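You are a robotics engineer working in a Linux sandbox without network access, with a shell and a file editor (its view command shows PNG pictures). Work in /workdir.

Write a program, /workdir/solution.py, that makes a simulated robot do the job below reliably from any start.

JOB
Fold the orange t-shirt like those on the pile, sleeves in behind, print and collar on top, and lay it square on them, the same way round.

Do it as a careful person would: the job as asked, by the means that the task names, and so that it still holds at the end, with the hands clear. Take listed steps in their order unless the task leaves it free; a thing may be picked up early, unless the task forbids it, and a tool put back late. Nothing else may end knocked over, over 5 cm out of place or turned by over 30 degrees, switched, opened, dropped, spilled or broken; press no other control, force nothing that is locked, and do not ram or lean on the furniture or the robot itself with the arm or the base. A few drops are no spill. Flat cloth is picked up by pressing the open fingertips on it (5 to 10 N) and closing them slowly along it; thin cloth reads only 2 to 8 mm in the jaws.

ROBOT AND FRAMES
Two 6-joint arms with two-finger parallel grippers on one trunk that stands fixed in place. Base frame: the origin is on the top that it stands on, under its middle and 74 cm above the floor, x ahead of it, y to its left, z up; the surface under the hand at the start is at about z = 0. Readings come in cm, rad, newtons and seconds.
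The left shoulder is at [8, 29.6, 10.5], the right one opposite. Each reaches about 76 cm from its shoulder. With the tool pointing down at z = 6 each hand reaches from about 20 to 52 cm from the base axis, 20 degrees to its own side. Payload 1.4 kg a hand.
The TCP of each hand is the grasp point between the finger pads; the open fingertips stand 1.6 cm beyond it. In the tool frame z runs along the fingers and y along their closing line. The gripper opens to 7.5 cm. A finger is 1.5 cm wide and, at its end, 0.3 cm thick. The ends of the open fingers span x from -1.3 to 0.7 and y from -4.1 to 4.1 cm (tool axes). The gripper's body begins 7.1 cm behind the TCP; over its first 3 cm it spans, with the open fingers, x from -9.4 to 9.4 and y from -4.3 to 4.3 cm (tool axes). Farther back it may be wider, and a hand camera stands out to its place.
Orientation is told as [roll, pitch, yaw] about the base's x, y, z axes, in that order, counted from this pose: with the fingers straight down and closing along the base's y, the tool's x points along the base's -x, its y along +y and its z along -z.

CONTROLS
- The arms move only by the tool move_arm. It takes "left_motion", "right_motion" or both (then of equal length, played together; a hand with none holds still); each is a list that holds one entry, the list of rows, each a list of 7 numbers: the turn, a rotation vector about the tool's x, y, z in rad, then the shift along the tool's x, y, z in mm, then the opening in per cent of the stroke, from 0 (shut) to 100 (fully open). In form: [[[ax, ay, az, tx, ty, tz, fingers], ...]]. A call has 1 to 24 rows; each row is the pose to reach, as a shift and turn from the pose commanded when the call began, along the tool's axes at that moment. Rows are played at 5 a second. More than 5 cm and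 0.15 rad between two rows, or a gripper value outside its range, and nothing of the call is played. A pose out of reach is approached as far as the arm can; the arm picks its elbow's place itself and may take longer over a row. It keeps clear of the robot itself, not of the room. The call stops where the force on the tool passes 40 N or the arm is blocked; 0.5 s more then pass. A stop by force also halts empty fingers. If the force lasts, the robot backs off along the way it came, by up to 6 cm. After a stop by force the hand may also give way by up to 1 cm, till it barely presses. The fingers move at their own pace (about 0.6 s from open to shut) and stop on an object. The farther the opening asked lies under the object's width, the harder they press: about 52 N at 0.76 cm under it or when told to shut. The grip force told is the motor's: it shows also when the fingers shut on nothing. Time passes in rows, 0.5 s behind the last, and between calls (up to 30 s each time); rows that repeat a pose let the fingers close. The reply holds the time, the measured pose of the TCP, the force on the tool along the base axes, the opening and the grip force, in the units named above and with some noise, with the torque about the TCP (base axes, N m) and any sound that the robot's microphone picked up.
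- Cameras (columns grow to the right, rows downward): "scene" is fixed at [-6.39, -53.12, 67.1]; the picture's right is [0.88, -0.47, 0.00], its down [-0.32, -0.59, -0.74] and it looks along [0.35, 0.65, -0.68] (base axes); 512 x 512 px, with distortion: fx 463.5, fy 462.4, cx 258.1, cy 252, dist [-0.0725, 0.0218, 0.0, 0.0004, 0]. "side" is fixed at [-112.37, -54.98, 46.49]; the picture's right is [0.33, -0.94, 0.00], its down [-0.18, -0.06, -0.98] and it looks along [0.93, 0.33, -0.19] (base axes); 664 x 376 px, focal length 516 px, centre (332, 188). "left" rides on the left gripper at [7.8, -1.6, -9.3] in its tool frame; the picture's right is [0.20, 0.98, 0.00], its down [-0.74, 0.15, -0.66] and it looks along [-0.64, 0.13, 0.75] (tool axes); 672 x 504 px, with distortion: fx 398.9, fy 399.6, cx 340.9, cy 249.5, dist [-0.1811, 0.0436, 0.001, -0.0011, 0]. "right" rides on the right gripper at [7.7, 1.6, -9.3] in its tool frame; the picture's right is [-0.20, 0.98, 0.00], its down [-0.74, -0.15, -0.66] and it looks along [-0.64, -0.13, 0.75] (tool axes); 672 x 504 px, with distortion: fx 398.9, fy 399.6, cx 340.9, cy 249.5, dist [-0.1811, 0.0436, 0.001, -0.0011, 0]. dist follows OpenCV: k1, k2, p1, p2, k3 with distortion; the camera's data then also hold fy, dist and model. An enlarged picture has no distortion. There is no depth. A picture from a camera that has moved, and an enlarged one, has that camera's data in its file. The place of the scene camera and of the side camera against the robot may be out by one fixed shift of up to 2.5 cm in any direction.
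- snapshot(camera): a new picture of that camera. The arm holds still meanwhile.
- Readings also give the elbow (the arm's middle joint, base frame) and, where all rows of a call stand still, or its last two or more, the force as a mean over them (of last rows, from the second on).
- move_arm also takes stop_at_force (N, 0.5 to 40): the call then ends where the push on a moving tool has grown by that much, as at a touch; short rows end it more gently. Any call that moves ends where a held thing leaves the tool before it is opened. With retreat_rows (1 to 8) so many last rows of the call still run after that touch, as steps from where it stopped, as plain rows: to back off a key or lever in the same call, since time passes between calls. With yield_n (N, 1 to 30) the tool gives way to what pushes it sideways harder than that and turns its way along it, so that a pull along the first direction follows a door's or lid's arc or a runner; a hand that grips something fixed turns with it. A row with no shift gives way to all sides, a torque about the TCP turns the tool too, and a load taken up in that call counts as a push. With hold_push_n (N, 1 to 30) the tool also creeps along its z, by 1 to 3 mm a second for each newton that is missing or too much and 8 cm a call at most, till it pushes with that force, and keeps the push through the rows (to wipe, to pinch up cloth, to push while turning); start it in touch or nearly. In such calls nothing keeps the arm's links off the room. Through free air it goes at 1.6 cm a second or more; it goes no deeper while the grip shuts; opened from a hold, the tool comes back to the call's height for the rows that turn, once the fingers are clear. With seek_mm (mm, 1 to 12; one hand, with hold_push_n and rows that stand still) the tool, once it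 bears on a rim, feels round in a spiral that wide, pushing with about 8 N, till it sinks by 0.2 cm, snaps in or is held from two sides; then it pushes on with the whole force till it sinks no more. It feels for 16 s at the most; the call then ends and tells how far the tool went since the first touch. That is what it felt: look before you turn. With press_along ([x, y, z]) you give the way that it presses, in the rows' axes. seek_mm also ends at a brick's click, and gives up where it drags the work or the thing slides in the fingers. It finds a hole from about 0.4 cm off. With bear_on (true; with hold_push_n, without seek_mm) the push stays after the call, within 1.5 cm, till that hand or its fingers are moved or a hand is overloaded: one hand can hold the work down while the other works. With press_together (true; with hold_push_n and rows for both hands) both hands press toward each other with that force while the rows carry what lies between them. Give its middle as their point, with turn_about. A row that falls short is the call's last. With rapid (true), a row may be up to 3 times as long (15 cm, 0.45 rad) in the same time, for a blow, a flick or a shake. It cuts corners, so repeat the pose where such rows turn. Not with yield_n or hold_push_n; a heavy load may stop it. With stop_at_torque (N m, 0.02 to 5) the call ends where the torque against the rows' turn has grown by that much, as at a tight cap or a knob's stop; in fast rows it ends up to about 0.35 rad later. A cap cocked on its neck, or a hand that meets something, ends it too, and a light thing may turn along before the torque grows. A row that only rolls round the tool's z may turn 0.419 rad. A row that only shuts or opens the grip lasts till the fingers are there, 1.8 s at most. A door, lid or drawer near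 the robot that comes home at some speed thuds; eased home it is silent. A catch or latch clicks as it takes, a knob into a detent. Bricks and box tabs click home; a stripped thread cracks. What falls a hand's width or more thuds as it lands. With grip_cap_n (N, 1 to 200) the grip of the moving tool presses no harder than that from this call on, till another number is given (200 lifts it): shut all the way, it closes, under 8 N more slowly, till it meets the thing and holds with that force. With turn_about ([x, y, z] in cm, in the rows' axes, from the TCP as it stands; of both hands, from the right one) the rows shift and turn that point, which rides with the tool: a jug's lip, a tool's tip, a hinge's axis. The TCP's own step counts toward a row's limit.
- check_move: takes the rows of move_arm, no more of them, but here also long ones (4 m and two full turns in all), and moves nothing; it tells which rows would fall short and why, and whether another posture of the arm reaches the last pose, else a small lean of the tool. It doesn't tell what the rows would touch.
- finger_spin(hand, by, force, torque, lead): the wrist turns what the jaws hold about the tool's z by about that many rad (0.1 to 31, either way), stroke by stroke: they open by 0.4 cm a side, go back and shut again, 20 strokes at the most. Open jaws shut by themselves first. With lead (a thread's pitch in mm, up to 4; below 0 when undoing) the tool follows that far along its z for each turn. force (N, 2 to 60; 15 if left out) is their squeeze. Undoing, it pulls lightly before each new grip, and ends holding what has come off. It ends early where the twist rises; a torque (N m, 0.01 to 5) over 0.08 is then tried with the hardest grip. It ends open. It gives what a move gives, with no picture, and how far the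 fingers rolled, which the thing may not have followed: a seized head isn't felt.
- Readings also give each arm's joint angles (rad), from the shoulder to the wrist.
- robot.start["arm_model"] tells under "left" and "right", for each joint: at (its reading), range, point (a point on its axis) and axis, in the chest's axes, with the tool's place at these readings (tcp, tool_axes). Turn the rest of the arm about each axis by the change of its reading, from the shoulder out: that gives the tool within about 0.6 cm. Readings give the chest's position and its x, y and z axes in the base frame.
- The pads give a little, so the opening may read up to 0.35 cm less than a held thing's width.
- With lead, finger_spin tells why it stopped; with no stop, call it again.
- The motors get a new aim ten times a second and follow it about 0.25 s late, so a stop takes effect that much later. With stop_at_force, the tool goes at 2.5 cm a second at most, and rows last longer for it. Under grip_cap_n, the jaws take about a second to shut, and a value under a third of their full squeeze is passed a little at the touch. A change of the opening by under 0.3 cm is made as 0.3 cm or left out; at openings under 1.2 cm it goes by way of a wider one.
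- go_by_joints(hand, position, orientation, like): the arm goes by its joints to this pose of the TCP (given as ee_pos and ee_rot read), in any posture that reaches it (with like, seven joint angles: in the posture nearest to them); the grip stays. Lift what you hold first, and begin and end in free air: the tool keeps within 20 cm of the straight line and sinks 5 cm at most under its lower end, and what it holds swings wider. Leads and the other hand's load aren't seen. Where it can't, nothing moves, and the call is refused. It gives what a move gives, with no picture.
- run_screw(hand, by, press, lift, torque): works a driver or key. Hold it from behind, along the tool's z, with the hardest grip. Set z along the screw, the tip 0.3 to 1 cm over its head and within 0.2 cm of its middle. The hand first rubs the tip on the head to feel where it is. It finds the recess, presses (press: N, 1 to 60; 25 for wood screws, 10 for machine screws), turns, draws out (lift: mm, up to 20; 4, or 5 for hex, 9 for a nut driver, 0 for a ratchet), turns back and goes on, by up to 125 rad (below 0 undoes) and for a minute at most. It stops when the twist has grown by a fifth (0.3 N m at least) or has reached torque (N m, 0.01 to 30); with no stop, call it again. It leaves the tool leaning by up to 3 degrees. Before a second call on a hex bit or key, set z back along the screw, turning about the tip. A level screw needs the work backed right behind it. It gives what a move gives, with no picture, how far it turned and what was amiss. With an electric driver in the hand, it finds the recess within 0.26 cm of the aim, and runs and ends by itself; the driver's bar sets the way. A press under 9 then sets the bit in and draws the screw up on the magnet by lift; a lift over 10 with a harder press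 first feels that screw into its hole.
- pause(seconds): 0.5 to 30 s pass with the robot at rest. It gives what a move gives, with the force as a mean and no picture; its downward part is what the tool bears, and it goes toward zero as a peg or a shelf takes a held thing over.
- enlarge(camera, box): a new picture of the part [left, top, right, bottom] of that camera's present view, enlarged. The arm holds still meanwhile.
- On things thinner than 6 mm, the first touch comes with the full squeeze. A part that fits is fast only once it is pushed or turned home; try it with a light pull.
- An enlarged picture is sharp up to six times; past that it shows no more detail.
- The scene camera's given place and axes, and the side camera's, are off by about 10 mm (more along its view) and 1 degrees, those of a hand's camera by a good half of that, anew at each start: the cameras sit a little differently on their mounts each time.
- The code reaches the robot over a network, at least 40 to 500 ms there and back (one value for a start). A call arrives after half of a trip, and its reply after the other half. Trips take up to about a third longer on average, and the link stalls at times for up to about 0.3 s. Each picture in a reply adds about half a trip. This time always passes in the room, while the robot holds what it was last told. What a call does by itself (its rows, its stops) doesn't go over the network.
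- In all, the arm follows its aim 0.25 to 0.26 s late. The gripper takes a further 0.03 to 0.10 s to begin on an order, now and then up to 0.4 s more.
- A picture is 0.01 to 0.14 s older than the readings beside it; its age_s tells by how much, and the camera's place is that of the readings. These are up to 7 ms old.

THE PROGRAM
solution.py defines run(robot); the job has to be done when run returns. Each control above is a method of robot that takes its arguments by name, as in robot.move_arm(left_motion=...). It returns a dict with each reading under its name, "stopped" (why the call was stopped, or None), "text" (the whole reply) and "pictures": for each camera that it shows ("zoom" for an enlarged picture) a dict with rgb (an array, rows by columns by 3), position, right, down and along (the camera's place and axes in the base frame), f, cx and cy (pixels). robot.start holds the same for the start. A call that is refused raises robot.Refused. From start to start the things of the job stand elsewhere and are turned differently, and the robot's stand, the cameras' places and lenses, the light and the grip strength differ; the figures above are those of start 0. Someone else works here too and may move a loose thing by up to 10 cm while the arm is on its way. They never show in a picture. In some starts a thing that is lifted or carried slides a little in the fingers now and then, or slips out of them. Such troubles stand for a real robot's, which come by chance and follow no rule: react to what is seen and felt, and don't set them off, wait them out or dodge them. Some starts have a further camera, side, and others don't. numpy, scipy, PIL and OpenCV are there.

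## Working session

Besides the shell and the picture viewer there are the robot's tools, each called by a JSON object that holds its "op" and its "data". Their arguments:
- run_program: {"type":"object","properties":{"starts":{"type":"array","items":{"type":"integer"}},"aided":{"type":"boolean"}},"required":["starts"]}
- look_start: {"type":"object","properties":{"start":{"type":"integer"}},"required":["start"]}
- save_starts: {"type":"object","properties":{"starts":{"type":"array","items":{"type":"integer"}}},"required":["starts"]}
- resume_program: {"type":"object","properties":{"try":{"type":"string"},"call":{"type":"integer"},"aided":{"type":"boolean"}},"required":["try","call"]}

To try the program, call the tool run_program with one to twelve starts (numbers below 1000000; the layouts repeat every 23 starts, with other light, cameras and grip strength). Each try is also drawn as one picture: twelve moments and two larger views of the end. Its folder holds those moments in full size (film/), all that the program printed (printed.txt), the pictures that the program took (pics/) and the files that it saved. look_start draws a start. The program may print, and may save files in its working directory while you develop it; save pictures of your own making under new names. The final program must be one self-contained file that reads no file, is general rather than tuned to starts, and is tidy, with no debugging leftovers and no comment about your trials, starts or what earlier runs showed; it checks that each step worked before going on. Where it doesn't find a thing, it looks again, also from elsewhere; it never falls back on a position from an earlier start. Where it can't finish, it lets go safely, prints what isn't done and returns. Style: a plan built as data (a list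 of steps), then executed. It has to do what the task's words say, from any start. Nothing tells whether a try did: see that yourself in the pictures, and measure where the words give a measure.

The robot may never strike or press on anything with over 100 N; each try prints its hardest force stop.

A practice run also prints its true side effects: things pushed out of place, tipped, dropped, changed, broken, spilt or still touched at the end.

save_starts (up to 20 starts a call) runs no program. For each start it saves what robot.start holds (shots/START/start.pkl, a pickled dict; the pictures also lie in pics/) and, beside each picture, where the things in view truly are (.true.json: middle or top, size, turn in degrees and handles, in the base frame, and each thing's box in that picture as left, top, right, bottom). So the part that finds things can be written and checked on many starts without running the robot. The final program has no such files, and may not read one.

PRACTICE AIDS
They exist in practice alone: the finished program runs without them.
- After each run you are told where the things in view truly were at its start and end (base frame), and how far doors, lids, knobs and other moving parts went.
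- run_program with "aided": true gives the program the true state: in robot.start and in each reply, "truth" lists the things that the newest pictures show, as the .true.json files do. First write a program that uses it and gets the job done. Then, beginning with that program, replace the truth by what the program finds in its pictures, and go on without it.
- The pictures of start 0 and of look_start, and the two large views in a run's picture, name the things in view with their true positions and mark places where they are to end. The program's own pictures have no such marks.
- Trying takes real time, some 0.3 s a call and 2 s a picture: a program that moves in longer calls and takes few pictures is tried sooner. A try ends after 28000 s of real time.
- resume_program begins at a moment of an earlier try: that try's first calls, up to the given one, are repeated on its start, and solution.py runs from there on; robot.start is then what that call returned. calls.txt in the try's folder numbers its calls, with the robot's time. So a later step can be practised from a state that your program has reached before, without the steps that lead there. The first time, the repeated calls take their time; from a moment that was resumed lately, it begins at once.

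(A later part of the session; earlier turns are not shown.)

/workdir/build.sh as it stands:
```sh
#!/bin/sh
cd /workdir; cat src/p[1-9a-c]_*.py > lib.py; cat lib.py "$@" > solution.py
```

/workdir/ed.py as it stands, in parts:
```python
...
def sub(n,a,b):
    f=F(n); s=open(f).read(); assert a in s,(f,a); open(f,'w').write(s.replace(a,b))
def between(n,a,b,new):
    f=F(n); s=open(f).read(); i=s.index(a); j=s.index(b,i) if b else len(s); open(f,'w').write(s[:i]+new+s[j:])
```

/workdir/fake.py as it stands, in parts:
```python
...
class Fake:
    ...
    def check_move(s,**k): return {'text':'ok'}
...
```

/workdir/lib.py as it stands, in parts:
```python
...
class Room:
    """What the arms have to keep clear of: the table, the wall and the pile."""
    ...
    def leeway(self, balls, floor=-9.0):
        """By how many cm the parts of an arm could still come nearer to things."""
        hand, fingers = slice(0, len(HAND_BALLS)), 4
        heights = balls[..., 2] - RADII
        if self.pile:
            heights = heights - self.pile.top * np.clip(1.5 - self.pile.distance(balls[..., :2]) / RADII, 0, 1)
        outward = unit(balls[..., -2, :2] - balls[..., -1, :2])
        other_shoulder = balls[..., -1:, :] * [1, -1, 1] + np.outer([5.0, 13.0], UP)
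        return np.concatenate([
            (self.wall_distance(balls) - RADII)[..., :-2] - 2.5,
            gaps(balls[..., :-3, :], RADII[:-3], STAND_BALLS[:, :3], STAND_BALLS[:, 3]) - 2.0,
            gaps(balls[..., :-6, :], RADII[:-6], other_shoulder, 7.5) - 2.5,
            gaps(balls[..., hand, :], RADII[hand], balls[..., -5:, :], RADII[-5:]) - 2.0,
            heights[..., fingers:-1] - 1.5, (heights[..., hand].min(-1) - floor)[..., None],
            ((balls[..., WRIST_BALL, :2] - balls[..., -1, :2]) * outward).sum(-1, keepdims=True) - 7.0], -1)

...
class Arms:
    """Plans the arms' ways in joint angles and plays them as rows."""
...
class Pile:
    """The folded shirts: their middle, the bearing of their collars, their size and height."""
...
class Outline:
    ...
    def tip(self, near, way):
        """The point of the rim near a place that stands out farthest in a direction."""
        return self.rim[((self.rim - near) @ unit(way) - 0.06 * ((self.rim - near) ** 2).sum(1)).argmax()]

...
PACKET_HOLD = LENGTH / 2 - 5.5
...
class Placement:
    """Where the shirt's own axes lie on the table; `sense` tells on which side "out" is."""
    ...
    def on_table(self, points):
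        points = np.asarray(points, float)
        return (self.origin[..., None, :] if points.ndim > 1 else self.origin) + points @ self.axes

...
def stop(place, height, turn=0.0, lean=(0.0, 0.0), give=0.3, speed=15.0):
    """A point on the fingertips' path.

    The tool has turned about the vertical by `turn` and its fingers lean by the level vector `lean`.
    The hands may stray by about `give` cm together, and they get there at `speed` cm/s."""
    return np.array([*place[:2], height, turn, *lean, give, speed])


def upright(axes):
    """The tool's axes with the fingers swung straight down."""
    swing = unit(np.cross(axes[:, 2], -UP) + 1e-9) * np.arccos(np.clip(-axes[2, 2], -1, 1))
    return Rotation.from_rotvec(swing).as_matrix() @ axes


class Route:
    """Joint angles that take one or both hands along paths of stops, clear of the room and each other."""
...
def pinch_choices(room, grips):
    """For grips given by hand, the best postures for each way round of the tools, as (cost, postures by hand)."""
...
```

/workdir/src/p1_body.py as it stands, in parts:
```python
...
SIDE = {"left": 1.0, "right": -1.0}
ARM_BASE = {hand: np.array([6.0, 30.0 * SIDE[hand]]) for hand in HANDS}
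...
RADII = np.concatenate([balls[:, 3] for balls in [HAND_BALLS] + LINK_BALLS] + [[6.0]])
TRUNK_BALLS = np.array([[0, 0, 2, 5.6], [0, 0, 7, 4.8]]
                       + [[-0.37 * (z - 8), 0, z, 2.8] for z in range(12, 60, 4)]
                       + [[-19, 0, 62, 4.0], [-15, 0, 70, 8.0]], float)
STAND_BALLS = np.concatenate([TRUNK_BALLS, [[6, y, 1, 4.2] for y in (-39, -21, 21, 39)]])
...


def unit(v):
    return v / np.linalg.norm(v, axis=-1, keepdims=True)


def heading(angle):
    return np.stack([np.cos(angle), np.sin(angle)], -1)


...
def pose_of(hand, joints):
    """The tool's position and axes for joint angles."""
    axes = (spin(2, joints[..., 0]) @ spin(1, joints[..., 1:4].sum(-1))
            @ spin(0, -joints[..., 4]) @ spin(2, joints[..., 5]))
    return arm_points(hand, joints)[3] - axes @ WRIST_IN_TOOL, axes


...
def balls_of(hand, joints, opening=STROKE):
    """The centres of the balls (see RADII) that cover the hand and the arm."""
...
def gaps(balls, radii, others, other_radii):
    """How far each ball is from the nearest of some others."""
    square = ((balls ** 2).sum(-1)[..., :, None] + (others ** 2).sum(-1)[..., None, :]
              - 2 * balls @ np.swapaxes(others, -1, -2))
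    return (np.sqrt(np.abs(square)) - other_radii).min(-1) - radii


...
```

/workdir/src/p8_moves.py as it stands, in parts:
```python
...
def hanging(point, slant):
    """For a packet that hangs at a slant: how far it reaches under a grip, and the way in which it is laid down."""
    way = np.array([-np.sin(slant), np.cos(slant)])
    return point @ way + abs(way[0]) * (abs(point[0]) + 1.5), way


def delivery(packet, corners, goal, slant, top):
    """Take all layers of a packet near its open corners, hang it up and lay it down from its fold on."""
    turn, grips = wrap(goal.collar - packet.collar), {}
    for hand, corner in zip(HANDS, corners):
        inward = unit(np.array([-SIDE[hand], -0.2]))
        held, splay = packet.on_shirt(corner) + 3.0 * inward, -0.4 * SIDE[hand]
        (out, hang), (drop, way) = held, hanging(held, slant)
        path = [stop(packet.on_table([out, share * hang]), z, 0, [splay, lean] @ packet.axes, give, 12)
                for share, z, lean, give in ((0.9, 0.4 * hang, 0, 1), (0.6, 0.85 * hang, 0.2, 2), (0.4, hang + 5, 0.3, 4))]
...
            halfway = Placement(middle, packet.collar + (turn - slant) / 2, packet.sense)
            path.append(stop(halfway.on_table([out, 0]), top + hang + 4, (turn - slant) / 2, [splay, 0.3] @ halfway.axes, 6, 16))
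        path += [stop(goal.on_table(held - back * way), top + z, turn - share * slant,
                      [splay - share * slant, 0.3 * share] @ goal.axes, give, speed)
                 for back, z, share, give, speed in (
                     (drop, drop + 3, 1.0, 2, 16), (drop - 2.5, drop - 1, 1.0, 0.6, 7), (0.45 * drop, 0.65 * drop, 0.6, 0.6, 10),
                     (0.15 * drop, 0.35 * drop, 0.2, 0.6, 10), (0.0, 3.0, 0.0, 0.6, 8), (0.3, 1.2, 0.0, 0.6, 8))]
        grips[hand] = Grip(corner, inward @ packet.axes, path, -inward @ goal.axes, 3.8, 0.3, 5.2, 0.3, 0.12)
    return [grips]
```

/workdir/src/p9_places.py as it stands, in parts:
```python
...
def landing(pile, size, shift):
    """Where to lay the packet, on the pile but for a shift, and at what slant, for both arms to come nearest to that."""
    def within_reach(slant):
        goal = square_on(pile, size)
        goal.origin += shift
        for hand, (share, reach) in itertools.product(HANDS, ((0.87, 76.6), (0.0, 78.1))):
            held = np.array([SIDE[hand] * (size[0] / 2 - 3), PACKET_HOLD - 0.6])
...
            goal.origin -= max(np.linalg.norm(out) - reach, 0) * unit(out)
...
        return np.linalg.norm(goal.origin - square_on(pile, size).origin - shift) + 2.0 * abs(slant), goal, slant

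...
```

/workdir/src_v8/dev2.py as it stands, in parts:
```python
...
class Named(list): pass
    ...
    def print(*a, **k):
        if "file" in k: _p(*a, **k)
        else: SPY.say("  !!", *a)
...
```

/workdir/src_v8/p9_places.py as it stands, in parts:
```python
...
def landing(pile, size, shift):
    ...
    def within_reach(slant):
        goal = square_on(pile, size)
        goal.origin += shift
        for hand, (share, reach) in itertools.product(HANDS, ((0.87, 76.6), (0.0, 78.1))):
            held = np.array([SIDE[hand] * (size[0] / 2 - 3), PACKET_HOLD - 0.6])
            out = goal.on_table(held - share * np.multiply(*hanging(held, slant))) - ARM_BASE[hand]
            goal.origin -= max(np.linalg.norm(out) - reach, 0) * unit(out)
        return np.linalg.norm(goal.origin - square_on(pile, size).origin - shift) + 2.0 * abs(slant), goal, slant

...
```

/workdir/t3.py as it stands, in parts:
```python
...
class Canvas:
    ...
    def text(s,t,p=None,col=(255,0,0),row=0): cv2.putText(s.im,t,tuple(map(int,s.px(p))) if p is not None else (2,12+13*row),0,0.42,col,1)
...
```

```bash
cd /workdir && python - <<'E'
from ed import *
sub('p1','MAST_YAW, PASSAGE = 1.77, np.array([-3.0, 14.0])\n','''# The yaw at which an arm points at the mast, how far a hand gets round behind it, and the way for both hands past it.
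MAST_YAW, ROUND_MAST, PASSAGE = 1.77, np.array([-21.2, 10.3]), np.array([[0.0, 11.0], [-19.0, 15.5]])
''')
between('p8','        middle = (packet.on_table([0, 0.4','        path += [stop(goal.on_table(held - back','''        for middle in (PASSAGE * [1, np.sign(goal.origin[1])] if goal.origin[0] < PASSAGE[1, 0]
                       else [(packet.on_table([0, 0.4 * hang]) + goal.origin) / 2]):
            halfway = Placement(middle, packet.collar + (turn - slant) / 2, packet.sense)
            path.append(stop(halfway.on_table([out, 0]), top + hang + 4, (turn - slant) / 2, [splay, 0.3] @ halfway.axes, 6, 16))
''')
sub('p9','''            out = goal.on_table(held - share * np.multiply(*hanging(held, slant))) - ARM_BASE[hand]
            goal.origin -= max(np.linalg.norm(out) - reach, 0) * unit(out)
''','''            tip = goal.on_table(held - share * np.multiply(*hanging(held, slant)))
            out, across = tip - ARM_BASE[hand], np.array([1, -SIDE[hand]])
            goal.origin -= max(np.linalg.norm(out) - reach, 0) * unit(out)
            if tip[0] < 0 < tip[1] * across[1]:
                goal.origin += np.maximum(ROUND_MAST - tip * across, 0) * across
''')
E
sed -n '/^def delivery/,$p' src/p8_moves.py | sed -n 8,16p; export OMP_NUM_THREADS=1; ./build.sh >/dev/null; for s in 1 2 3 4; do python dry4.py $s 1 12 21 > /tmp/d$s.txt 2>&1 & done; wait; cat /tmp/d[1-4].txt
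```

```text
        path = [stop(packet.on_table([out, share * hang]), z, 0, [splay, lean] @ packet.axes, give, 12)
                for share, z, lean, give in ((0.9, 0.4 * hang, 0, 1), (0.6, 0.85 * hang, 0.2, 2), (0.4, hang + 5, 0.3, 4))]
        for middle in (PASSAGE * [1, np.sign(goal.origin[1])] if goal.origin[0] < PASSAGE[1, 0]
                       else [(packet.on_table([0, 0.4 * hang]) + goal.origin) / 2]):
            halfway = Placement(middle, packet.collar + (turn - slant) / 2, packet.sense)
            path.append(stop(halfway.on_table([out, 0]), top + hang + 4, (turn - slant) / 2, [splay, 0.3] @ halfway.axes, 6, 16))
        path += [stop(goal.on_table(held - back * way), top + z, turn - share * slant,
                      [splay - share * slant, 0.3 * share] @ goal.axes, give, speed)
                 for back, z, share, give, speed in (
L1 F0.2/2 slide(21,-55) H1.7/9 slide(6,-29) slide(3,-5) D2.6/52 short 2.1 cpu18
L12 F0.2/2 slide(22,-74) H1.5/11 slide(6,-18) slide(0,-11) D1.5/24 short 1.8 cpu20
L21 F0.2/2 slide(23,-75) H2.1/12 slide(3,-34) D3.3/82 short 5.3 cpu118
L1 F0.2/2 slide(22,-72) slide(4,15) H2.1/7 slide(7,-34) D2.6/58 short 2.2 cpu23
L12 F0.2/2 slide(23,-58) H1.7/6 slide(6,-28) slide(4,-8) slide(0,-10) D1.2/22 short 1.8 cpu35
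L21 F0.2/1 slide(21,-66) H1.6/14 slide(6,-35) D3.5/82 short 5.3 cpu113
L1 F0.2/2 slide(21,-66) H1.7/10 slide(5,-25) D2.5/50 short 2.2 cpu20
L12 F0.2/1 slide(22,-76) slide(4,-9) H2.1/23 slide(4,-15) slide(5,-2) D1.5/22 short 1.8 cpu24
L21 F0.2/2 slide(22,-68) H1.5/10 slide(5,-33) D3.2/83 short 5.2 cpu122
L1 F0.2/2 slide(22,-65) H1.5/10 slide(7,-28) D2.7/49 short 2.2 cpu15
L12 F0.2/2 slide(21,-68) H1.5/10 slide(6,-25) D3.6/26 short 1.8 cpu13
L21 F0.2/1 slide(25,-61) slide(4,-18) H1.9/24 slide(7,-27) slide(3,-13) D3.0/82 short 5.3 cpu182
```

```bash
cd /workdir && grep -l "check_move" src/*.py src_v*/*.py *.py 2>/dev/null | head; f=$(grep -l "check_move" src/*.py | tail -1); cat $f | head -50; export OMP_NUM_THREADS=1; python u26.py 21 20.3 v | cut -c1-170 | sed -n '3,5p;14,40p'
```

```text
src/e4.py
src/e9.py
src_v1/e4.py
src_v1/e9.py
src_v4/e4.py
src_v4/e9.py
src_v5/e4.py
src_v5/e9.py
src_v6/e4.py
src_v6/e9.py
import pickle, os, re, time
def run(robot):
    START = int(re.findall(r"start(\d+)", os.getcwd() + "start0")[0])
    room = Room(); room.walls = [(heading(np.radians(a)), o) for a, o in ((0, 60), (90, 75), (-90, 75))]; arms = Arms(robot, room); rng = np.random.default_rng(START); out = []
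    lo, hi = np.array([-1.9, -0.8, 0.5, -1.0, -1.3, -1.95]), np.array([1.9, 1.3, 2.7, 1.45, 1.3, 1.95]); t0 = time.time()
    def tg(b): return gap(b[..., :-3, :], RADII[:-3], TRUNK_BALLS[:, :3], TRUNK_BALLS[:, 3])
    def sg(b): return gap(b[..., :13, :], RADII[:13], b[..., -5:, :], RADII[-5:])
    while time.time() - t0 < 330:
        J = {h: rng.uniform(lo, hi, (3000, 6)) for h in HANDS}; B = {h: balls_of(h, J[h]) for h in HANDS}
        g = gap(B["left"], RADII, B["right"], RADII)
        ok = (g > 8) & (g < 16)
        for h in HANDS: ok &= (room.crowding(B[h], 10.0, 3.0) == 0) & (pose_of(h, J[h])[1][:, 2, 2] < -0.1) & (pose_of(h, J[h])[0][:, 2] < 45)
        if not ok.any(): continue
        i = ok.argmax(); op = {h: rng.choice([0.5, 4.0, 7.5]) for h in HANDS}
        try: arms.travel({h: J[h][i] for h in HANDS}, op, 12.0)
        except Failure: continue
        for k in range(30):
            kind = rng.choice(["arm", "both", "trunk", "self"], p=[0.55, 0.2, 0.17, 0.08]); h = HANDS[rng.integers(2)]; hs = HANDS if kind == "both" else [h]
            sh = np.linspace(0, 1, 40)[:, None]
            W = {q: arms.joints[q] + sh * ((np.clip(arms.joints[q] + rng.normal(size=(40, 6)) * [0.5, 0.5, 0.5, 0.7, 0.7, 1.0], lo - [0.5, 0, 0, 0, 0, 0], hi + [0.5, 0, 0, 0, 0, 0]) - arms.joints[q])[:, None] * (q in hs)) for q in HANDS}
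            B = {q: balls_of(q, W[q], op[q]) for q in HANDS}
            G = {"arm": gap(B["left"], RADII, B["right"], RADII), "trunk": np.minimum(tg(B["left"]), tg(B["right"])), "self": np.minimum(sg(B["left"]), sg(B["right"]))}
            g = G.pop("arm" if kind == "both" else kind); rest = np.minimum(*G.values())
            end = (g < -3).argmax(1); good = [n for n in range(40) if end[n] > 0 and rest[n, :end[n]].min() > 4]
            if not good: continue
            n = good[0]; first = max((g[n] < 8).argmax(), 0.2 * end[n]); pl = np.r_[np.linspace(0, first, 5)[1:], np.linspace(first, end[n], 21)[1:]] / 39
            rows = {q: W[q][n, 0] + pl[:, None] * (W[q][n, -1] - W[q][n, 0]) for q in HANDS}; M = {}
            for q in hs:
                p, R = pose_of(q, rows[q]); o, F = arms.command[q]
                M[q + "_motion"] = [np.c_[Rotation.from_matrix(F.T @ R).as_rotvec(), 10 * (p - o) @ F, np.full(24, op[q] / 0.075).clip(0, 100)].tolist()]
            try: text = robot.check_move(**M)["text"]
            except robot.Refused as e: text = "refused " + str(e)
            out.append(dict(kind=str(kind), hands=hs, rows=rows, op=op, text=text, cmd={q: joints_for(q, *arms.command[q])[0] for q in HANDS}, now={q: arms.measured_joints(q) for q in HANDS}))
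        pickle.dump(out, open("probe.pkl", "wb"))
    print(len(out))
P [18.9  9.7] -41 0.0
  0.2 False rc 1.5 pos 1.7 14 lee -1.5 [23, 38] (24, 250) half -1.4
0 [35.5  5.   7. ] m[-0.  0. -0.] z[-0.2 -0.2] j[-0.6 -0.3  0.3] [26.  -5.9  7. ] m[-0.  0.  0.] z[0.2 0.1] j[ 1.1 -0.1 -1.5] 3.4 92 3.4
9 [ 7.2 -4.4 25.4] m[ 1.3  2.4 -0.1] z[-0.2 -0.5] j[-1.3 -0.3 -0.3] [ -5.4 -11.6  25.3] m[ 0.5  3.7 -0.2] z[-0.2  0.5] j[ 2.3 -0.2 -0.3] 1.6 199 1.6
10 [ 2.9 -6.  25.4] m[ 1.7  2.  -0.1] z[-0.3 -0.4] j[-1.5 -0.3 -0.3] [ -9.6 -13.1  25.3] m[ 1.   3.2 -0.2] z[-0.2  0.4] j[ 2.5 -0.2 -0.1] 1.7 199 1.7
11 [-1.  -7.  25.4] m[ 2.6  2.  -0.1] z[-0.4 -0.4] j[-1.5 -0.4 -0.4] [-13.4 -14.4  25.3] m[ 2.   3.1 -0.2] z[-0.3  0.4] j[ 2.6 -0.3  0. ] 1.8 199 1.7
12 [-3.8 -7.4 25.4] m[ 4.6  2.8 -0.1] z[-0.5 -0.4] j[-1.6 -0.5 -0.4] [-16.1 -14.9  25.3] m[ 4.   3.7 -0.2] z[-0.3  0.4] j[ 2.7 -0.3  0.1] 1.3 33 1.8
13 [-5.9 -7.6 25.5] m[ 7.2  3.7 -0. ] z[-0.6 -0.3] j[-1.5 -0.7 -0.4] [-18.4 -14.9  25.4] m[ 6.5  4.8 -0.1] z[-0.2  0.5] j[ 2.8 -0.4  0.2] 1.0 33 1.1
14 [-8.  -8.1 25.4] m[8.1 2.1 0.2] z[-0.8 -0.2] j[-1.5 -1.  -0.5] [-20.8 -14.5  25.4] m[ 7.5  3.2 -0. ] z[-0.2  0.5] j[ 2.8 -0.4  0.3] 0.5 33 0.5
15 [-15.   -8.9  24.6] m[ 4.   0.3 -0.3] z[-1.   0.1] j[-1.6 -1.3 -1.2] [-28.  -15.   25.1] m[ 3.9  0.6 -0.3] z[-0.3  0.5] j[ 2.9 -0.5  0.4] 0.8 33 -1.1
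16 [-19.8  -8.6  24.7] m[ 2.2 -0.4  0.1] z[-0.9  0.1] j[-1.7 -1.2 -1.5] [-33.2 -13.9  25.3] m[ 2.1 -0.3  0. ] z[-0.5  0.6] j[ 2.9 -0.5  0.4] 0.7 37 0.2
17 [-20.4 -10.7  20.8] m[ 0.6 -0.2  0.2] z[-0.8  0. ] j[-1.8 -1.  -1.5] [-33.9 -15.9  21.4] m[ 0.5 -0.   0.1] z[-0.5  0.5] j[ 2.9 -0.4  0.5] -0.1 38 0.3
18 [-19.3 -13.9  18.1] m[ 0.4 -0.1  0.1] z[-0.8 -0.1] j[-1.7 -0.9 -1.4] [-32.7 -19.4  18.6] m[ 0.3 -0.   0. ] z[-0.6  0.4] j[ 2.9 -0.2  0.6] 0.1 38 -0.0
19 [-18.3 -17.6  15.3] m[ 0.1 -0.5 -0.1] z[-0.9 -0.2] j[-1.7 -1.1 -0.6] [-31.5 -23.1  15.9] m[ 0.  -0.3 -0. ] z[-0.6  0.2] j[ 2.9 -0.1  0.7] -0.1 33 -1.0
20 [-17.1 -19.5  12.9] m[0.3 0.  0. ] z[-0.8 -0.3] j[-1.7 -0.9 -0.7] [-30.3 -25.3  13.2] m[0.3 0.1 0.1] z[-0.6  0.1] j[2.9 0.  0.7] 0.2 38 0.2
21 [-16.  -21.6  10.5] m[0.4 0.3 0.3] z[-0.7 -0.4] j[-1.7 -0.7 -0.6] [-29.1 -27.7  10.7] m[0.4 0.3 0.2] z[-0.5  0. ] j[2.9 0.1 0.8] -0.3 38 -0.1
22 [-14.9 -23.6   7.8] m[0.6 0.7 0.7] z[-0.6 -0.5] j[-1.7 -0.6 -0.4] [-27.9 -29.9   7.6] m[0.6 0.6 0.5] z[-0.4 -0.1] j[2.9 0.2 0.9] -1.2 38 -0.7
23 [-14.7 -23.4   6.3] m[0.8 0.7 1. ] z[-0.6 -0.5] j[-1.7 -0.5 -0.5] [-27.8 -29.6   6. ] m[0.8 0.6 0.7] z[-0.4 -0.1] j[2.9 0.2 0.9] -1.5 38 -1.4
```

```bash
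cd /workdir && cat > src/e20.py <<'E'
def run(robot):
    np.set_printoptions(precision=1, suppress=True, linewidth=200)
    for x, y, a in ((-22,-21,-135),(-25,-21,-155)):
        room = Room(); room.walls=[(heading(np.radians(-45)),49)]; room.pile = pile = Pile(np.array([x,y],float),np.radians(a+90),np.array([20.5,22.]),4.1)
        arms = Arms(robot, room); size=np.array([20.3,22.8]); goal,slant=landing(pile,size,np.zeros(2)); P=Placement((18.9,9.7),np.radians(-41),-1)
        o=delivery(P,P.on_table([[s*size[0]/2,PACKET_HOLD] for s in (1,-1)]),goal,slant,pile.top)
        cost,post=sorted(pinch_choices(room,o[0]),key=lambda c:c[0])[0]
        r=Route(room,{h:g.path for h,g in o[0].items()},{h:w[3]+(w[1]-w[2])/2 for h,w in post.items()},{h:upright(pose_of(h,w[3])[1]) for h,w in post.items()})
        W=r.ways["left"]; n=len(W)
        for end in (n-10,n-7,n-3,n-1):
            rows=np.r_[W[[5,10]+list(range(12,end,2))+[end]]]; k=len(rows)
            rows=np.r_[rows,[W[end]-[0.012*i,0,0,0,0,0] for i in range(1,25-k)]]
            p,R=pose_of("left",rows); og,F=arms.command["left"]
            try: text=robot.check_move(left_motion=[np.c_[Rotation.from_matrix(F.T@R).as_rotvec(),10*(p-og)@F,np.zeros(24)].tolist()])["text"]
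            except robot.Refused as e: text="refused "+str(e)
            g=gaps(balls_of("left",rows,0.0)[:,:-3],RADII[:-3],TRUNK_BALLS[:,:3],TRUNK_BALLS[:,3])
            print(end,k,*["%d:%.1f/%d"%(i+1,v.min(),v.argmin()) for i,v in enumerate(g) if i>=k-1 and i%2]); print("   ",text[:330])
E
./build.sh src/e20.py
```

```text
(no output)
```

{"op": "run_program", "data": {"starts": [1], "aided": true}}

```text
start 1: the program ran to its end; ended at 2 s after 8 calls; force stops 0; side effects: none; picture: runs/041_start1/film.png
truly, at the start (base frame, cm): orange t-shirt middle [23.8, 13.0, 2.6], its own corners (two of the hem, then the upper outer ends) [[23.3, 18.0, 0.2], [23.0, 11.8, 2.7], [27.0, 25.2, 0.2], [15.2, 11.4, 0.1]], the middle of its top edge [36.3, 11.1, 0.3], 20% lying open
truly, at the end (base frame, cm): orange t-shirt middle [23.8, 13.0, 2.6], its own corners (two of the hem, then the upper outer ends) [[23.3, 18.0, 0.2], [23.0, 11.8, 2.7], [27.0, 25.2, 0.2], [15.2, 11.4, 0.1]], the middle of its top edge [36.3, 11.1, 0.3], 20% lying open
 would fall short: row 18, 19, 20, 21, 22, 23, 24 (row 18: the arm would meet the robot's body; short by 0.8 cm and 0.017 rad; no clear posture reaches the last pose from here; it does with the tool turned by [0.035, 0.524, -0.07] rad about the base axes)
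16 5 6:1.3/16 8:0.6/16 10:-0.1/16 12:-0.9/16 14:-1.6/16 16:-2.2/16 18:-2.9/16 20:-3.5/16 22:-4.0/16 24:-4.4/16
    left hand would fall short: row 4, 15, 16, 17, 18, 19, 20, 21, 22, 23, 24 (row 4: joint 4 at its end (1 is at the shoulder); short by 6.7 cm and 0.646 rad; no clear posture reaches the last pose from here)
20 7 8:2.0/16 10:1.3/15 12:0.6/15 14:-0.2/15 16:-0.9/15 18:-1.6/15 20:-2.2/15 22:-2.8/15 24:-3.3/15
    left hand would fall short: row 4, 19, 20, 21, 22, 23, 24 (row 4: joint 4 at its end (1 is at the shoulder); short by 6.7 cm and 0.646 rad; no clear posture reaches the last pose from here)
22 8 8:1.7/15 10:1.0/15 12:0.3/15 14:-0.4/15 16:-1.0/15 18:-1.6/15 20:-2.2/16 22:-2.7/16 24:-3.3/16
    left hand would fall short: row 4, 18, 19, 20, 21, 22, 23, 24 (row 4: joint 4 at its end (1 is at the shoulder); short by 6.7 cm and 0.646 rad; no clear posture reaches the last pose from here; it does with the tool turned by [0.105, 0.471, -0.209] rad about the base axes)
14 4 4:2.5/11 6:1.9/11 8:1.4/11 10:0.9/11 12:0.4/11 14:0.0/11 16:-0.3/11 18:-0.6/11 20:-0.8/11 22:-0.9/11 24:-1.6/12
    left hand would fall short: row 24 (row 24: the arm would meet the robot's body; short by 0.5 cm and 0.017 rad; no clear posture reaches the last pose from here; it does with the tool turned by [-0.017, 0.262, 0.052] rad about the base axes)
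17 6 6:1.8/16 8:1.2/16 10:0.5/16 12:-0.2/16 14:-0.9/16 16:-1.6/16 18:-2.2/16 20:-2.8/16 22:-3.3/16 24:-3.7/16
    left hand would fall short: row 16, 17, 18, 19, 20, 21, 22, 23, 24 (row 16: the arm would meet the robot's body; short by 0.8 cm and 0.017 rad; no clear posture reaches the last pose from here)
21 8 8:1.7/16 10:1.0/16 12:0.2/16 14:-0.5/16 16:-1.2/16 18:-2.0/16 20:-2.7/16 22:-3.4/16 24:-4.0/16
    left hand would fall short: row 18, 19, 20, 21, 22, 23, 24 (row 18: the arm would meet the robot's body; short by 0.7 cm and 0.017 rad; no clear posture reaches the last pose from here)
23 9 10:0.1/16 12:-0.5/16 14:-1.2/16 16:-1.8/16 18:-2.4/16 20:-3.2/16 22:-3.9/16 24:-4.7/16
    left hand would fall short: row 16, 17, 18, 19, 20, 21, 22, 23, 24 (row 16: the arm would meet the robot's body; short by 0.7 cm and 0.017 rad; no clear posture reaches the last pose from here)
```

```bash
cd /workdir && python - <<'E'
from ed import *
sub('p1','np.array([-21.2, 10.3])','np.array([-22.6, 10.2])')
sub('p1','# The yaw at which','''STAND_MARGINS = np.array([2.0] * 15 + [0.7] * 2 + [2.0] * 4)
# The yaw at which''')
sub('p2','STAND_BALLS[:, 3]) - 2.0,','STAND_BALLS[:, 3]) - STAND_MARGINS,')
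E
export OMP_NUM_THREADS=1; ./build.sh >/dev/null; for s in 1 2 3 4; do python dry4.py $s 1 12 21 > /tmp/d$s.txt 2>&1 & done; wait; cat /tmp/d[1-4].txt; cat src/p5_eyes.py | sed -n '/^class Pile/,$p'
```

```text
L1 F0.2/2 slide(21,-55) H1.7/9 slide(6,-29) slide(3,-5) D2.3/43 short 1.1 cpu16
L12 F0.2/2 slide(22,-74) H1.5/11 slide(5,-33) D1.4/13 short 0.4 cpu19
L21 F0.2/2 slide(23,-70) H1.6/11 slide(5,-23) slide(2,-12) slide(2,-10) D1.8/38 short 2.6 cpu67
L1 F0.2/2 slide(22,-72) slide(4,15) H2.1/7 slide(7,-34) D2.1/45 short 1.1 cpu21
L12 F0.2/2 slide(23,-58) H1.7/6 slide(6,-28) slide(1,-11) slide(1,-3) D1.3/13 short 0.4 cpu29
L21 F0.2/1 slide(21,-66) H1.6/14 slide(6,-22) slide(0,-2) D2.3/33 short 2.7 cpu36
L1 F0.2/2 slide(21,-66) H1.7/10 slide(5,-25) D2.1/31 short 1.1 cpu19
L12 F0.2/1 slide(22,-76) slide(4,-9) H2.1/23 slide(4,-15) slide(5,-2) D1.4/14 short 0.4 cpu22
L21 F0.2/2 slide(22,-68) H1.5/10 slide(3,-21) slide(1,-11) slide(1,-6) D2.1/43 short 2.6 cpu67
L1 F0.2/2 slide(22,-65) H1.5/10 slide(7,-28) D2.1/14 short 1.1 cpu13
L12 F0.2/2 slide(21,-68) H1.5/10 slide(6,-25) D3.4/18 short 0.4 cpu12
L21 F0.2/1 slide(25,-61) slide(4,-18) H1.9/24 slide(4,-17) slide(3,6) slide(4,-2) slide(0,1) slide(4,-6) cpu100
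class Pile:
    """The folded shirts: their middle, the bearing of their collars, their size and height."""

    def __init__(self, centre, collar, size, top):
        self.centre, self.collar, self.size, self.top = centre, collar, size, top
        self.axes = heading(np.array([collar - np.pi / 2, collar]))

    def distance(self, points):
        beyond = np.abs((points - self.centre) @ self.axes.T) - self.size / 2
        return np.linalg.norm(np.maximum(beyond, 0), axis=-1) + np.minimum(beyond.max(-1), 0)


def find_pile(views, grid, top=4.0, other=None):
    """The rectangle of cloth that bears the round print, which lies toward its folded end."""
    cloth, seen = cloth_map(views, grid, top - 1.0, other)
    solid = ndimage.binary_fill_holes(shrunk(grown(cloth > 0.5, 1.5 / grid.cell), 1.5 / grid.cell))
    for core in blobs(shrunk(solid, 6 / grid.cell), 20 / grid.cell ** 2):
        mask = solid & grown(core, 8 / grid.cell)
        centre, angle, size = fit_rectangle(grid.points[mask], 0.0)
        if mask.sum() * grid.cell ** 2 < 0.88 * size.prod() or seen[grown(mask, 1 / grid.cell) & ~mask].mean() < 0.85:
            continue
        emblem = find_emblem(views, centre, 7.0, top)
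        if emblem is not None:
            turns = angle + np.arange(4) * np.pi / 2
            quarter = (heading(turns) @ (emblem[:2] - centre)).argmin()
            return Pile(centre, wrap(turns[quarter]), size[::-1] if quarter % 2 else size,
                        FOLDED_THICKNESS * max(round(emblem[2] / FOLDED_THICKNESS), 2))
    return None


def locate(views, scores, least, grid, height):
    """The point in space, near some height, where the views score best; None if they all score too little."""
    def peak(score):
        return grid.points[blobs(score > 0.95 * score.max(), 1)[0]].mean(0)

    if np.max(scores) <= least:
        return None
    near = np.linalg.norm(grid.points - peak(max(scores, key=np.max)), axis=-1) < 3.0
    rows, sides = [0.45 * UP], [0.45 * height]
    for view, score in zip(views, near * scores):
        if score.max() > least:
            spot = peak(score)
            slope = (view.place[:2] - spot) / (view.place[2] - height)
            weight = min(2 * score.max() / least - 1.9, 1) / (1 + 2 * slope @ slope)
            rows += list(weight * np.c_[np.eye(2), -slope])
            sides += list(weight * (spot - slope * height))
    return np.linalg.lstsq(rows, sides, rcond=None)[0]


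def offsets(radius, cell):
    return Grid((0, 0), (int(radius / cell) + 0.5) * cell, cell).points + cell / 2


def mean_under(kernel, values, seen):
    """The mean of the values that are seen under a kernel around each cell; it fades where little is seen."""
    kernel = kernel / kernel.sum()
    return cv2.filter2D(values * seen, -1, kernel) / np.maximum(cv2.filter2D(seen, -1, kernel), 0.65)


def find_emblem(views, near, radius, height):
    """The middle of the round white print."""
    grid, scores = Grid(near, radius + 6, 0.25), []
    distance = np.linalg.norm(offsets(5.5, grid.cell), axis=-1)
    for view in views:
        cloth = [view.from_above(mask, grid, height) for mask in (view.cloth, view.clear)]
        scores.append(mean_under(np.abs(distance - 4.9) < 0.6, *cloth) + mean_under(distance < 3.6, 1 - cloth[0], cloth[1]) - 1)
    return locate(views, (np.linalg.norm(grid.points - near, axis=-1) < radius) * scores, 0.55, grid, height)


def find_collar(views, emblem, way):
    """The middle of the arc that the collar's seam forms, in about some direction from the emblem."""
    grid, height, scores = Grid(emblem[:2] + 12 * way, 12, 0.125), emblem[2] - 1.0, []
    around, out = offsets(8.0, grid.cell), grid.points - emblem[:2]
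    distance = np.linalg.norm(around, axis=-1)
    seam, chest = ((np.abs(distance - radius) < width) & (around @ way < -0.3 * distance)
                   for radius, width in ((5.7, 0.15), (7.1, 0.4)))
    for view in views:
        lines = cv2.dilate(np.clip(view.shading(grid, height, 0.7) / 0.1 - 0.3, 0, 1), disc(3))
        seen = view.from_above(view.clear, grid, height)
        scores.append(mean_under(seam, lines, seen) - 0.7 * mean_under(chest, lines, seen))
    allowed = (np.abs(np.linalg.norm(out, axis=-1) - 13.6) < 1.8) & (np.abs(cross(out, way)) < 6)
    return locate(views, allowed * scores, 0.4, grid, height)


def find_marks(views, shape, height):
    """The emblem and the collar of a packet that lies about on some axes, if both show."""
    emblem = find_emblem(views, shape.on_table([0, 7.0]), 7.0, height)
    collar = None if emblem is None else find_collar(views, emblem, shape.axes[1])
    return None if collar is None else np.array([emblem, collar])


def crease_area(views, shape, size, collar):
    """How many square cm of deep creases there are on a packet, away from its rim and its collar."""
    grid = Grid(shape.on_table([0, size[1] / 2]), 16, 0.125)
    inner = ((np.abs(shape.on_shirt(grid.points) - [0, size[1] / 2 + 0.5]) < size / 2 - [2.0, 3.0]).all(-1)
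             & (np.linalg.norm(grid.points - collar[:2], axis=-1) > 6.5))
    return max((inner & (view.shading(grid, collar[2], 1.25) > 0.3)).sum() for view in views) * grid.cell ** 2


class Outline:
    """The loose shirt as seen from above."""

    def __init__(self, views, grid, pile, height=0.4):
        self.views, self.grid, self.height = views, grid, height
        cloth, seen = cloth_map(views, grid, height, pile)
        nearest = ndimage.distance_transform_edt(~seen, return_indices=True)
        cloth = (cloth[tuple(nearest[1])] > 0.5) & (nearest[0] * grid.cell < 6)
        parts = blobs(ndimage.binary_fill_holes(grown(shrunk(cloth, 1), 1)), 150 / grid.cell ** 2)
        if not parts:
            raise Failure("the shirt is not to be seen")
        self.mask = parts[0]
        self.print = self.mask & seen & ~cloth
        self.print_area = self.print.sum() * grid.cell ** 2
        self.area, self.centre = self.mask.sum() * grid.cell ** 2, grid.points[self.mask].mean(0)
        self.depth = grid.cell * (ndimage.distance_transform_edt(self.mask)
                                  - ndimage.distance_transform_edt(~self.mask))
        self.outward = -unit(np.stack(np.gradient(ndimage.gaussian_filter(self.depth, 0.6 / grid.cell)), -1) + 1e-9)
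        rim = max(cv2.findContours(self.mask.astype(np.uint8), cv2.RETR_EXTERNAL, cv2.CHAIN_APPROX_NONE)[0], key=len)
        self.rim = grid.points[rim[:, 0, 1], rim[:, 0, 0]]
        self.unseen = self.rim[~shrunk(seen, 2)[rim[:, 0, 1], rim[:, 0, 0]]]

    def nearest(self, point):
        return self.rim[np.linalg.norm(self.rim - point, axis=1).argmin()]

    def tip(self, near, way):
        """The point of the rim near a place that stands out farthest in a direction."""
        return self.rim[((self.rim - near) @ unit(way) - 0.06 * ((self.rim - near) ** 2).sum(1)).argmax()]

    def inward(self, point, radius=5.0):
        """The way from a point of the rim into the cloth."""
        points = self.grid.points[self.mask]
        distance = np.linalg.norm(points - point, axis=1)
        return unit(points[distance < distance.min() + radius].mean(0) - point)

    def rim_at(self, heights):
        """The rim as it would be if it lay at other heights."""
        place = np.mean([view.place for view in self.views], 0)
        return self.rim + np.multiply.outer((np.array(heights) - self.height) / (place[2] - self.height), place[:2] - self.rim)

    def corners(self):
        """The places where the rim stands out, as (angle by which it turns there, point), the sharpest first."""
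        tips, corners = self.rim[(self.rim @ heading(np.radians(np.arange(0, 360, 3))).T).argmax(0)], []
        while len(tips):
            near = np.linalg.norm(tips[:, None] - tips, axis=-1) < 4.0
            group = near[near.sum(1).argmax()]
            corners.append((np.radians(3) * group.sum(), self.nearest(tips[group].mean(0))))
            tips = tips[~group]
        return corners

    def rectangle(self, like):
        """The placement and the size of the rectangle that the cloth fills, turned about like another."""
        centre, angle, size = fit_rectangle(self.grid.points[self.mask], like.collar)
        return Placement(centre - size[1] / 2 * heading(angle), angle, like.sense), size


def ring(centre, radius):
    around = heading(np.arange(12) * np.pi / 6)
    return centre + radius * np.concatenate([around, 0.5 * around[::2]])


STATION_LIMITS = np.array([[-2.45, -0.7, 0.6, 0.0, -1.2, -1.95], [2.45, 1.0, 2.4, 1.44, 1.2, 1.95]])


class Eyes:
    """Points the hands' cameras and takes pictures."""

    def __init__(self, robot, arms):
        self.robot, self.arms = robot, arms
        self.mount, self.stations = {}, {}
        self.mount_error = dict.fromkeys(HANDS, np.zeros(6))
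        for hand in HANDS:
            view = View(robot.start["pictures"][hand], hand, None)
            position, axes = arms.read_pose(hand)
            self.mount[hand] = axes.T @ (view.place - position), axes.T @ view.frame
            joints = arms.random.uniform(*STATION_LIMITS, (90000, 6))
            place, frame = self.camera_at(hand, joints)
            good = (SIDE[hand] * joints[:, 0] > -1.45) & (frame[:, 2, 2] < -0.6) & (pose_of(hand, joints)[0][:, 2] > 15)
            self.stations[hand] = joints[good], place[good], frame[good]

    def camera_at(self, hand, joints):
        position, axes = pose_of(hand, joints)
        error = self.mount_error[hand]
        return (position + axes @ (self.mount[hand][0] + error[:3]),
                axes @ Rotation.from_rotvec(error[3:]).as_matrix() @ self.mount[hand][1])

    def take(self, cameras):
        """Views from cameras, once the arms have come to rest."""
        self.arms.reading = self.robot.pause(seconds=0.6)
        return [self.view_from(camera) for camera in cameras]

    def view_from(self, camera):
        joints = {hand: self.arms.measured_joints(hand) for hand in HANDS}
        view = View(self.robot.snapshot(camera=camera)["pictures"][camera], camera, joints)
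        if camera in HANDS:
            axes = view.frame @ self.mount[camera][1].T
            joints[camera] = (joints_for(camera, view.place - axes @ self.mount[camera][0], axes)[0]
                              + self.arms.misread[camera])
            view.place, view.frame = self.camera_at(camera, joints[camera])
        own = {hand: len(HAND_BALLS) if hand == camera else 0 for hand in HANDS}
        view.sort_pixels(np.concatenate([balls_of(hand, joints[hand])[own[hand]:] for hand in HANDS] + [TRUNK_BALLS[:, :3]]),
                         np.concatenate([RADII[own[hand]:] + 1.0 for hand in HANDS] + [TRUNK_BALLS[:, 3]]))
        return view

    def correct(self, errors, views):
        """Allow for the errors that were found, from now on and in views taken before."""
        for hand, error in errors.items():
            self.arms.misread[hand] = self.arms.misread[hand] + error[:6]
            self.arms.joints[hand] = self.arms.joints[hand] + error[:6]
            self.mount_error[hand] = self.mount_error[hand] + error[6:]
            for view in views:
                view.joints[hand] = view.joints[hand] + error[:6]
                if view.camera == hand:
                    view.place, view.frame = self.camera_at(hand, view.joints[hand])

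    def viewpoints(self, hand, points, distance, weights=None, other=None, refine=()):
        """Joint angles from which a camera sees points steeply and past the robot, the best first.

        With them come their costs and the points that are hidden from each."""
        points = np.pad(points, ((0, 0), (0, 3 - points.shape[1])))

        def aiming(joints, place, frame):
            toward = np.average(points, 0, weights) - place
            ray = unit(toward)
            return (4.0 * (1 + ray[:, 2]) + 2.0 * (np.linalg.norm(toward, axis=1) / distance - 1) ** 2
                    + 0.05 * np.linalg.norm((joints - self.arms.joints[hand]) * TRAVEL_WEIGHTS, axis=1)
                    + 9.0 * (((ray * frame[:, :, 2]).sum(1) < 0.85) | (SIDE[hand] * joints[:, 0] < -1.45)))

        def rate(joints):
            place, frame = self.camera_at(hand, joints)
            cost, balls = aiming(joints, place, frame), balls_of(hand, joints)
            seen = (points - place[:, None]) @ frame
            seen = seen[..., :2] / np.maximum(seen[..., 2:], 1e-3)
            hidden = (inside(gripper_outline(hand), seen) | (np.abs(seen) > [0.88, 0.62]).any(-1)
                      | shaded(place, points, balls[:, -8:], RADII[-8:])
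                      | shaded(place, points, TRUNK_BALLS[:, :3], TRUNK_BALLS[:, 3] - 1.5))
            if other is not None:
                others = balls_of(OTHER[hand], other)
                hidden |= shaded(place, points, others, RADII)
                cost += (np.maximum(5.0 - gap(balls, RADII, others, RADII), 0)
                         + 3.0 * shaded(self.camera_at(OTHER[hand], other)[0], points, balls, RADII).mean(1))
            return joints, cost + 3.0 * np.average(hidden, 1, weights) + self.arms.room.crowding(balls, 10.0, 2.5), hidden

        rated = rate(self.stations[hand][0][np.argsort(aiming(*self.stations[hand]))[:1200]])
        for spread in refine:
            more = self.arms.random.normal(np.repeat(rated[0][np.argsort(rated[1])[:80]], 12, 0), spread)
            rated = [np.concatenate(pair) for pair in zip(rated, rate(np.clip(more, *STATION_LIMITS)))]
        return [values[np.argsort(rated[1])] for values in rated]

    def visit(self, hand, joints, points):
        """Take a picture from joint angles, with the other arm out of the way."""
        parked = self.arms.parking(OTHER[hand], np.concatenate([balls_of(hand, joints), at_height(points, 15.0)]),
                                   np.concatenate([RADII, np.full(len(points), -4.0)]))
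        self.arms.travel({hand: joints, OTHER[hand]: parked}, dict.fromkeys(HANDS, STROKE))
        return self.take([hand])[0]

    def look_around(self, hand, points, count, distance, variety=2.0, refine=()):
        """Pictures of the same points from postures that differ from each other."""
        joints, cost, hidden = self.viewpoints(hand, points, distance, refine=refine)
        picks = [0]
        while len(picks) < count + 4:
            apart = np.linalg.norm((joints[:, None] - joints[picks]) * [1, 1.5, 1.5, 1, 1.5, 0.8], axis=-1).min(1)
            hidden_again = (hidden * hidden[picks].mean(0)).mean(1)
            picks.append((cost + 8.0 * hidden_again - np.minimum(apart, variety) + 9 * (apart == 0)).argmin())
        views, chosen, spare = [], list(joints[picks[:count]]), list(joints[picks[count:]])
        while chosen:
            chosen.sort(key=lambda posture: -np.linalg.norm(posture - self.arms.joints[hand]))
            try:
                views.append(self.visit(hand, chosen.pop(), points))
            except Failure:
                if not spare:
                    raise
                chosen.append(spare.pop(0))
        return views

    def close_ups(self, folded):
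        """Pictures from right above folded cloth, given as a pile."""
        spots = offsets(0.62, 0.15).reshape(-1, 2)
        points = at_height(folded.centre + spots * folded.size @ folded.axes, folded.top)
        return self.look_around(nearest_hand(folded.centre), points, 3, 46.0, 0.7, (0.25, 0.15, 0.1))

    def overlook(self, points):
        """Pictures from both hands that show points between them."""
        def plan(hand, chance):
            joints, cost, hidden = self.viewpoints(hand, points, 50.0)
            apart = np.linalg.norm(balls_of(hand, joints)[..., :2] - ARM_BASE[OTHER[hand]], axis=-1).min(1)
            first = (cost - 0.03 * apart + chance * self.arms.random.random(len(cost))).argmin()
            second, more, _ = self.viewpoints(OTHER[hand], points, 50.0, 0.15 + hidden[first], joints[first])
            return cost[first] + more[0], {hand: joints[first], OTHER[hand]: second[0]}

        for chance in (0.0, 3.0, 10.0):
            with contextlib.suppress(Failure):
                self.arms.travel(min((plan(hand, chance) for hand in HANDS), key=lambda plan: plan[0])[1],
                                 dict.fromkeys(HANDS, STROKE))
                return self.take(HANDS)
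        raise Failure("the cameras cannot be brought over the table")

    def outline(self, expected, height=0.4):
        """Look at the shirt, expected around some points, till all its rim has been seen."""
        views = []
        for _ in range(3):
            views += self.overlook(expected[::1 + len(expected) // 40])
            shirt = Outline(views, Grid((28, 0), 58, 0.25), self.arms.room.pile, height)
            if len(shirt.unseen) < 12:
                break
            expected = shirt.unseen[::len(shirt.unseen) // 10]
            expected = np.concatenate([expected + step for step in 3.0 * heading(np.arange(3) * 2.1)])
        return shirt


def shaded(place, points, balls, radii):
    """Which points lie behind balls, seen from a place; either may come as many at once."""
    rays, toward = unit(points - place[..., None, :]), balls - place[..., None, :]
    reach = np.sqrt(np.maximum((toward ** 2).sum(-1) - (radii + 1.5) ** 2, 1.0))
    return (rays @ np.swapaxes(toward, -1, -2) > reach[..., None, :]).any(-1)


def nearest_hand(point):
    return min(HANDS, key=lambda hand: np.linalg.norm(point - ARM_BASE[hand]))


def survey(arms, eyes):
    """Find the wall, the table's edges, the errors of the readings, the pile and the shirt."""
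    room, grid = arms.room, Grid((15, -5), 75, 0.5)

    def measure_room(margin):
        walls, room.edges = find_table(views)
        room.walls = [(normal, offset - margin) for normal, offset in walls]

    def cloth_patches():
        cloth = cloth_map(views, grid, 3.0)[0] > 0.5
        return [grid.points[part] for part in blobs(cloth & (room.clearance(grid.points) > 0), 40 / grid.cell ** 2)]

    views = eyes.take(("scene",) + HANDS)
    for roll in (-0.6, 0.6):
        arms.play({hand: [np.array([arms.joints[hand][0], -0.35, 1.6, 1.4, 0.0, roll])] for hand in HANDS})
        views += eyes.take(HANDS)
    measure_room(4.0)
    views += eyes.overlook(ring(np.array([20.0, 0.0]), 26.0))
    measure_room(4.0)
    patches = cloth_patches()
    if not patches:
        raise Failure("there is no shirt on the table")
    middle = min((patch.mean(0) for patch in patches), key=lambda point: np.linalg.norm(point - [15, 0]))
    for distance in (38.0, 44.0, 33.0):
        sample = [view for hand in HANDS for view in eyes.look_around(hand, ring(middle, 12.0), 7, distance)]
        errors, misfit = find_errors(sample)
        if misfit < 4.0:
            break
    else:
        raise Failure("the cameras' pictures do not agree")
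    views = views[1:] + sample
    eyes.correct(errors, views)
    spots = [middle + [20, 0]] + [base + 30 * way for base in ARM_BASE.values() for way in heading(np.arange(8) * np.pi / 4)]
    while not room.pile:
        measure_room(0.0)
        cloth, seen = cloth_map(views, grid, 3.0)
        wanted = (room.clearance(grid.points) > 3) * (~seen + 3.0 * (cloth > 0.5) * (np.linalg.norm(grid.points - middle, axis=-1) > 18))
        spots.sort(key=lambda spot: wanted[np.linalg.norm(grid.points - spot, axis=-1) < 18].sum())
        if not spots:
            raise Failure("there is no pile of folded shirts")
        spot = spots.pop()
        near = np.linalg.norm(grid.points - spot, axis=-1) < 25
        spot = np.average(grid.points[near], 0, wanted[near] + 1e-6)
        views += eyes.look_around(nearest_hand(spot), ring(spot, 18.0), 2, 46.0)
        room.pile = find_pile(views, grid)
    measure_room(0.0)
    return middle
```

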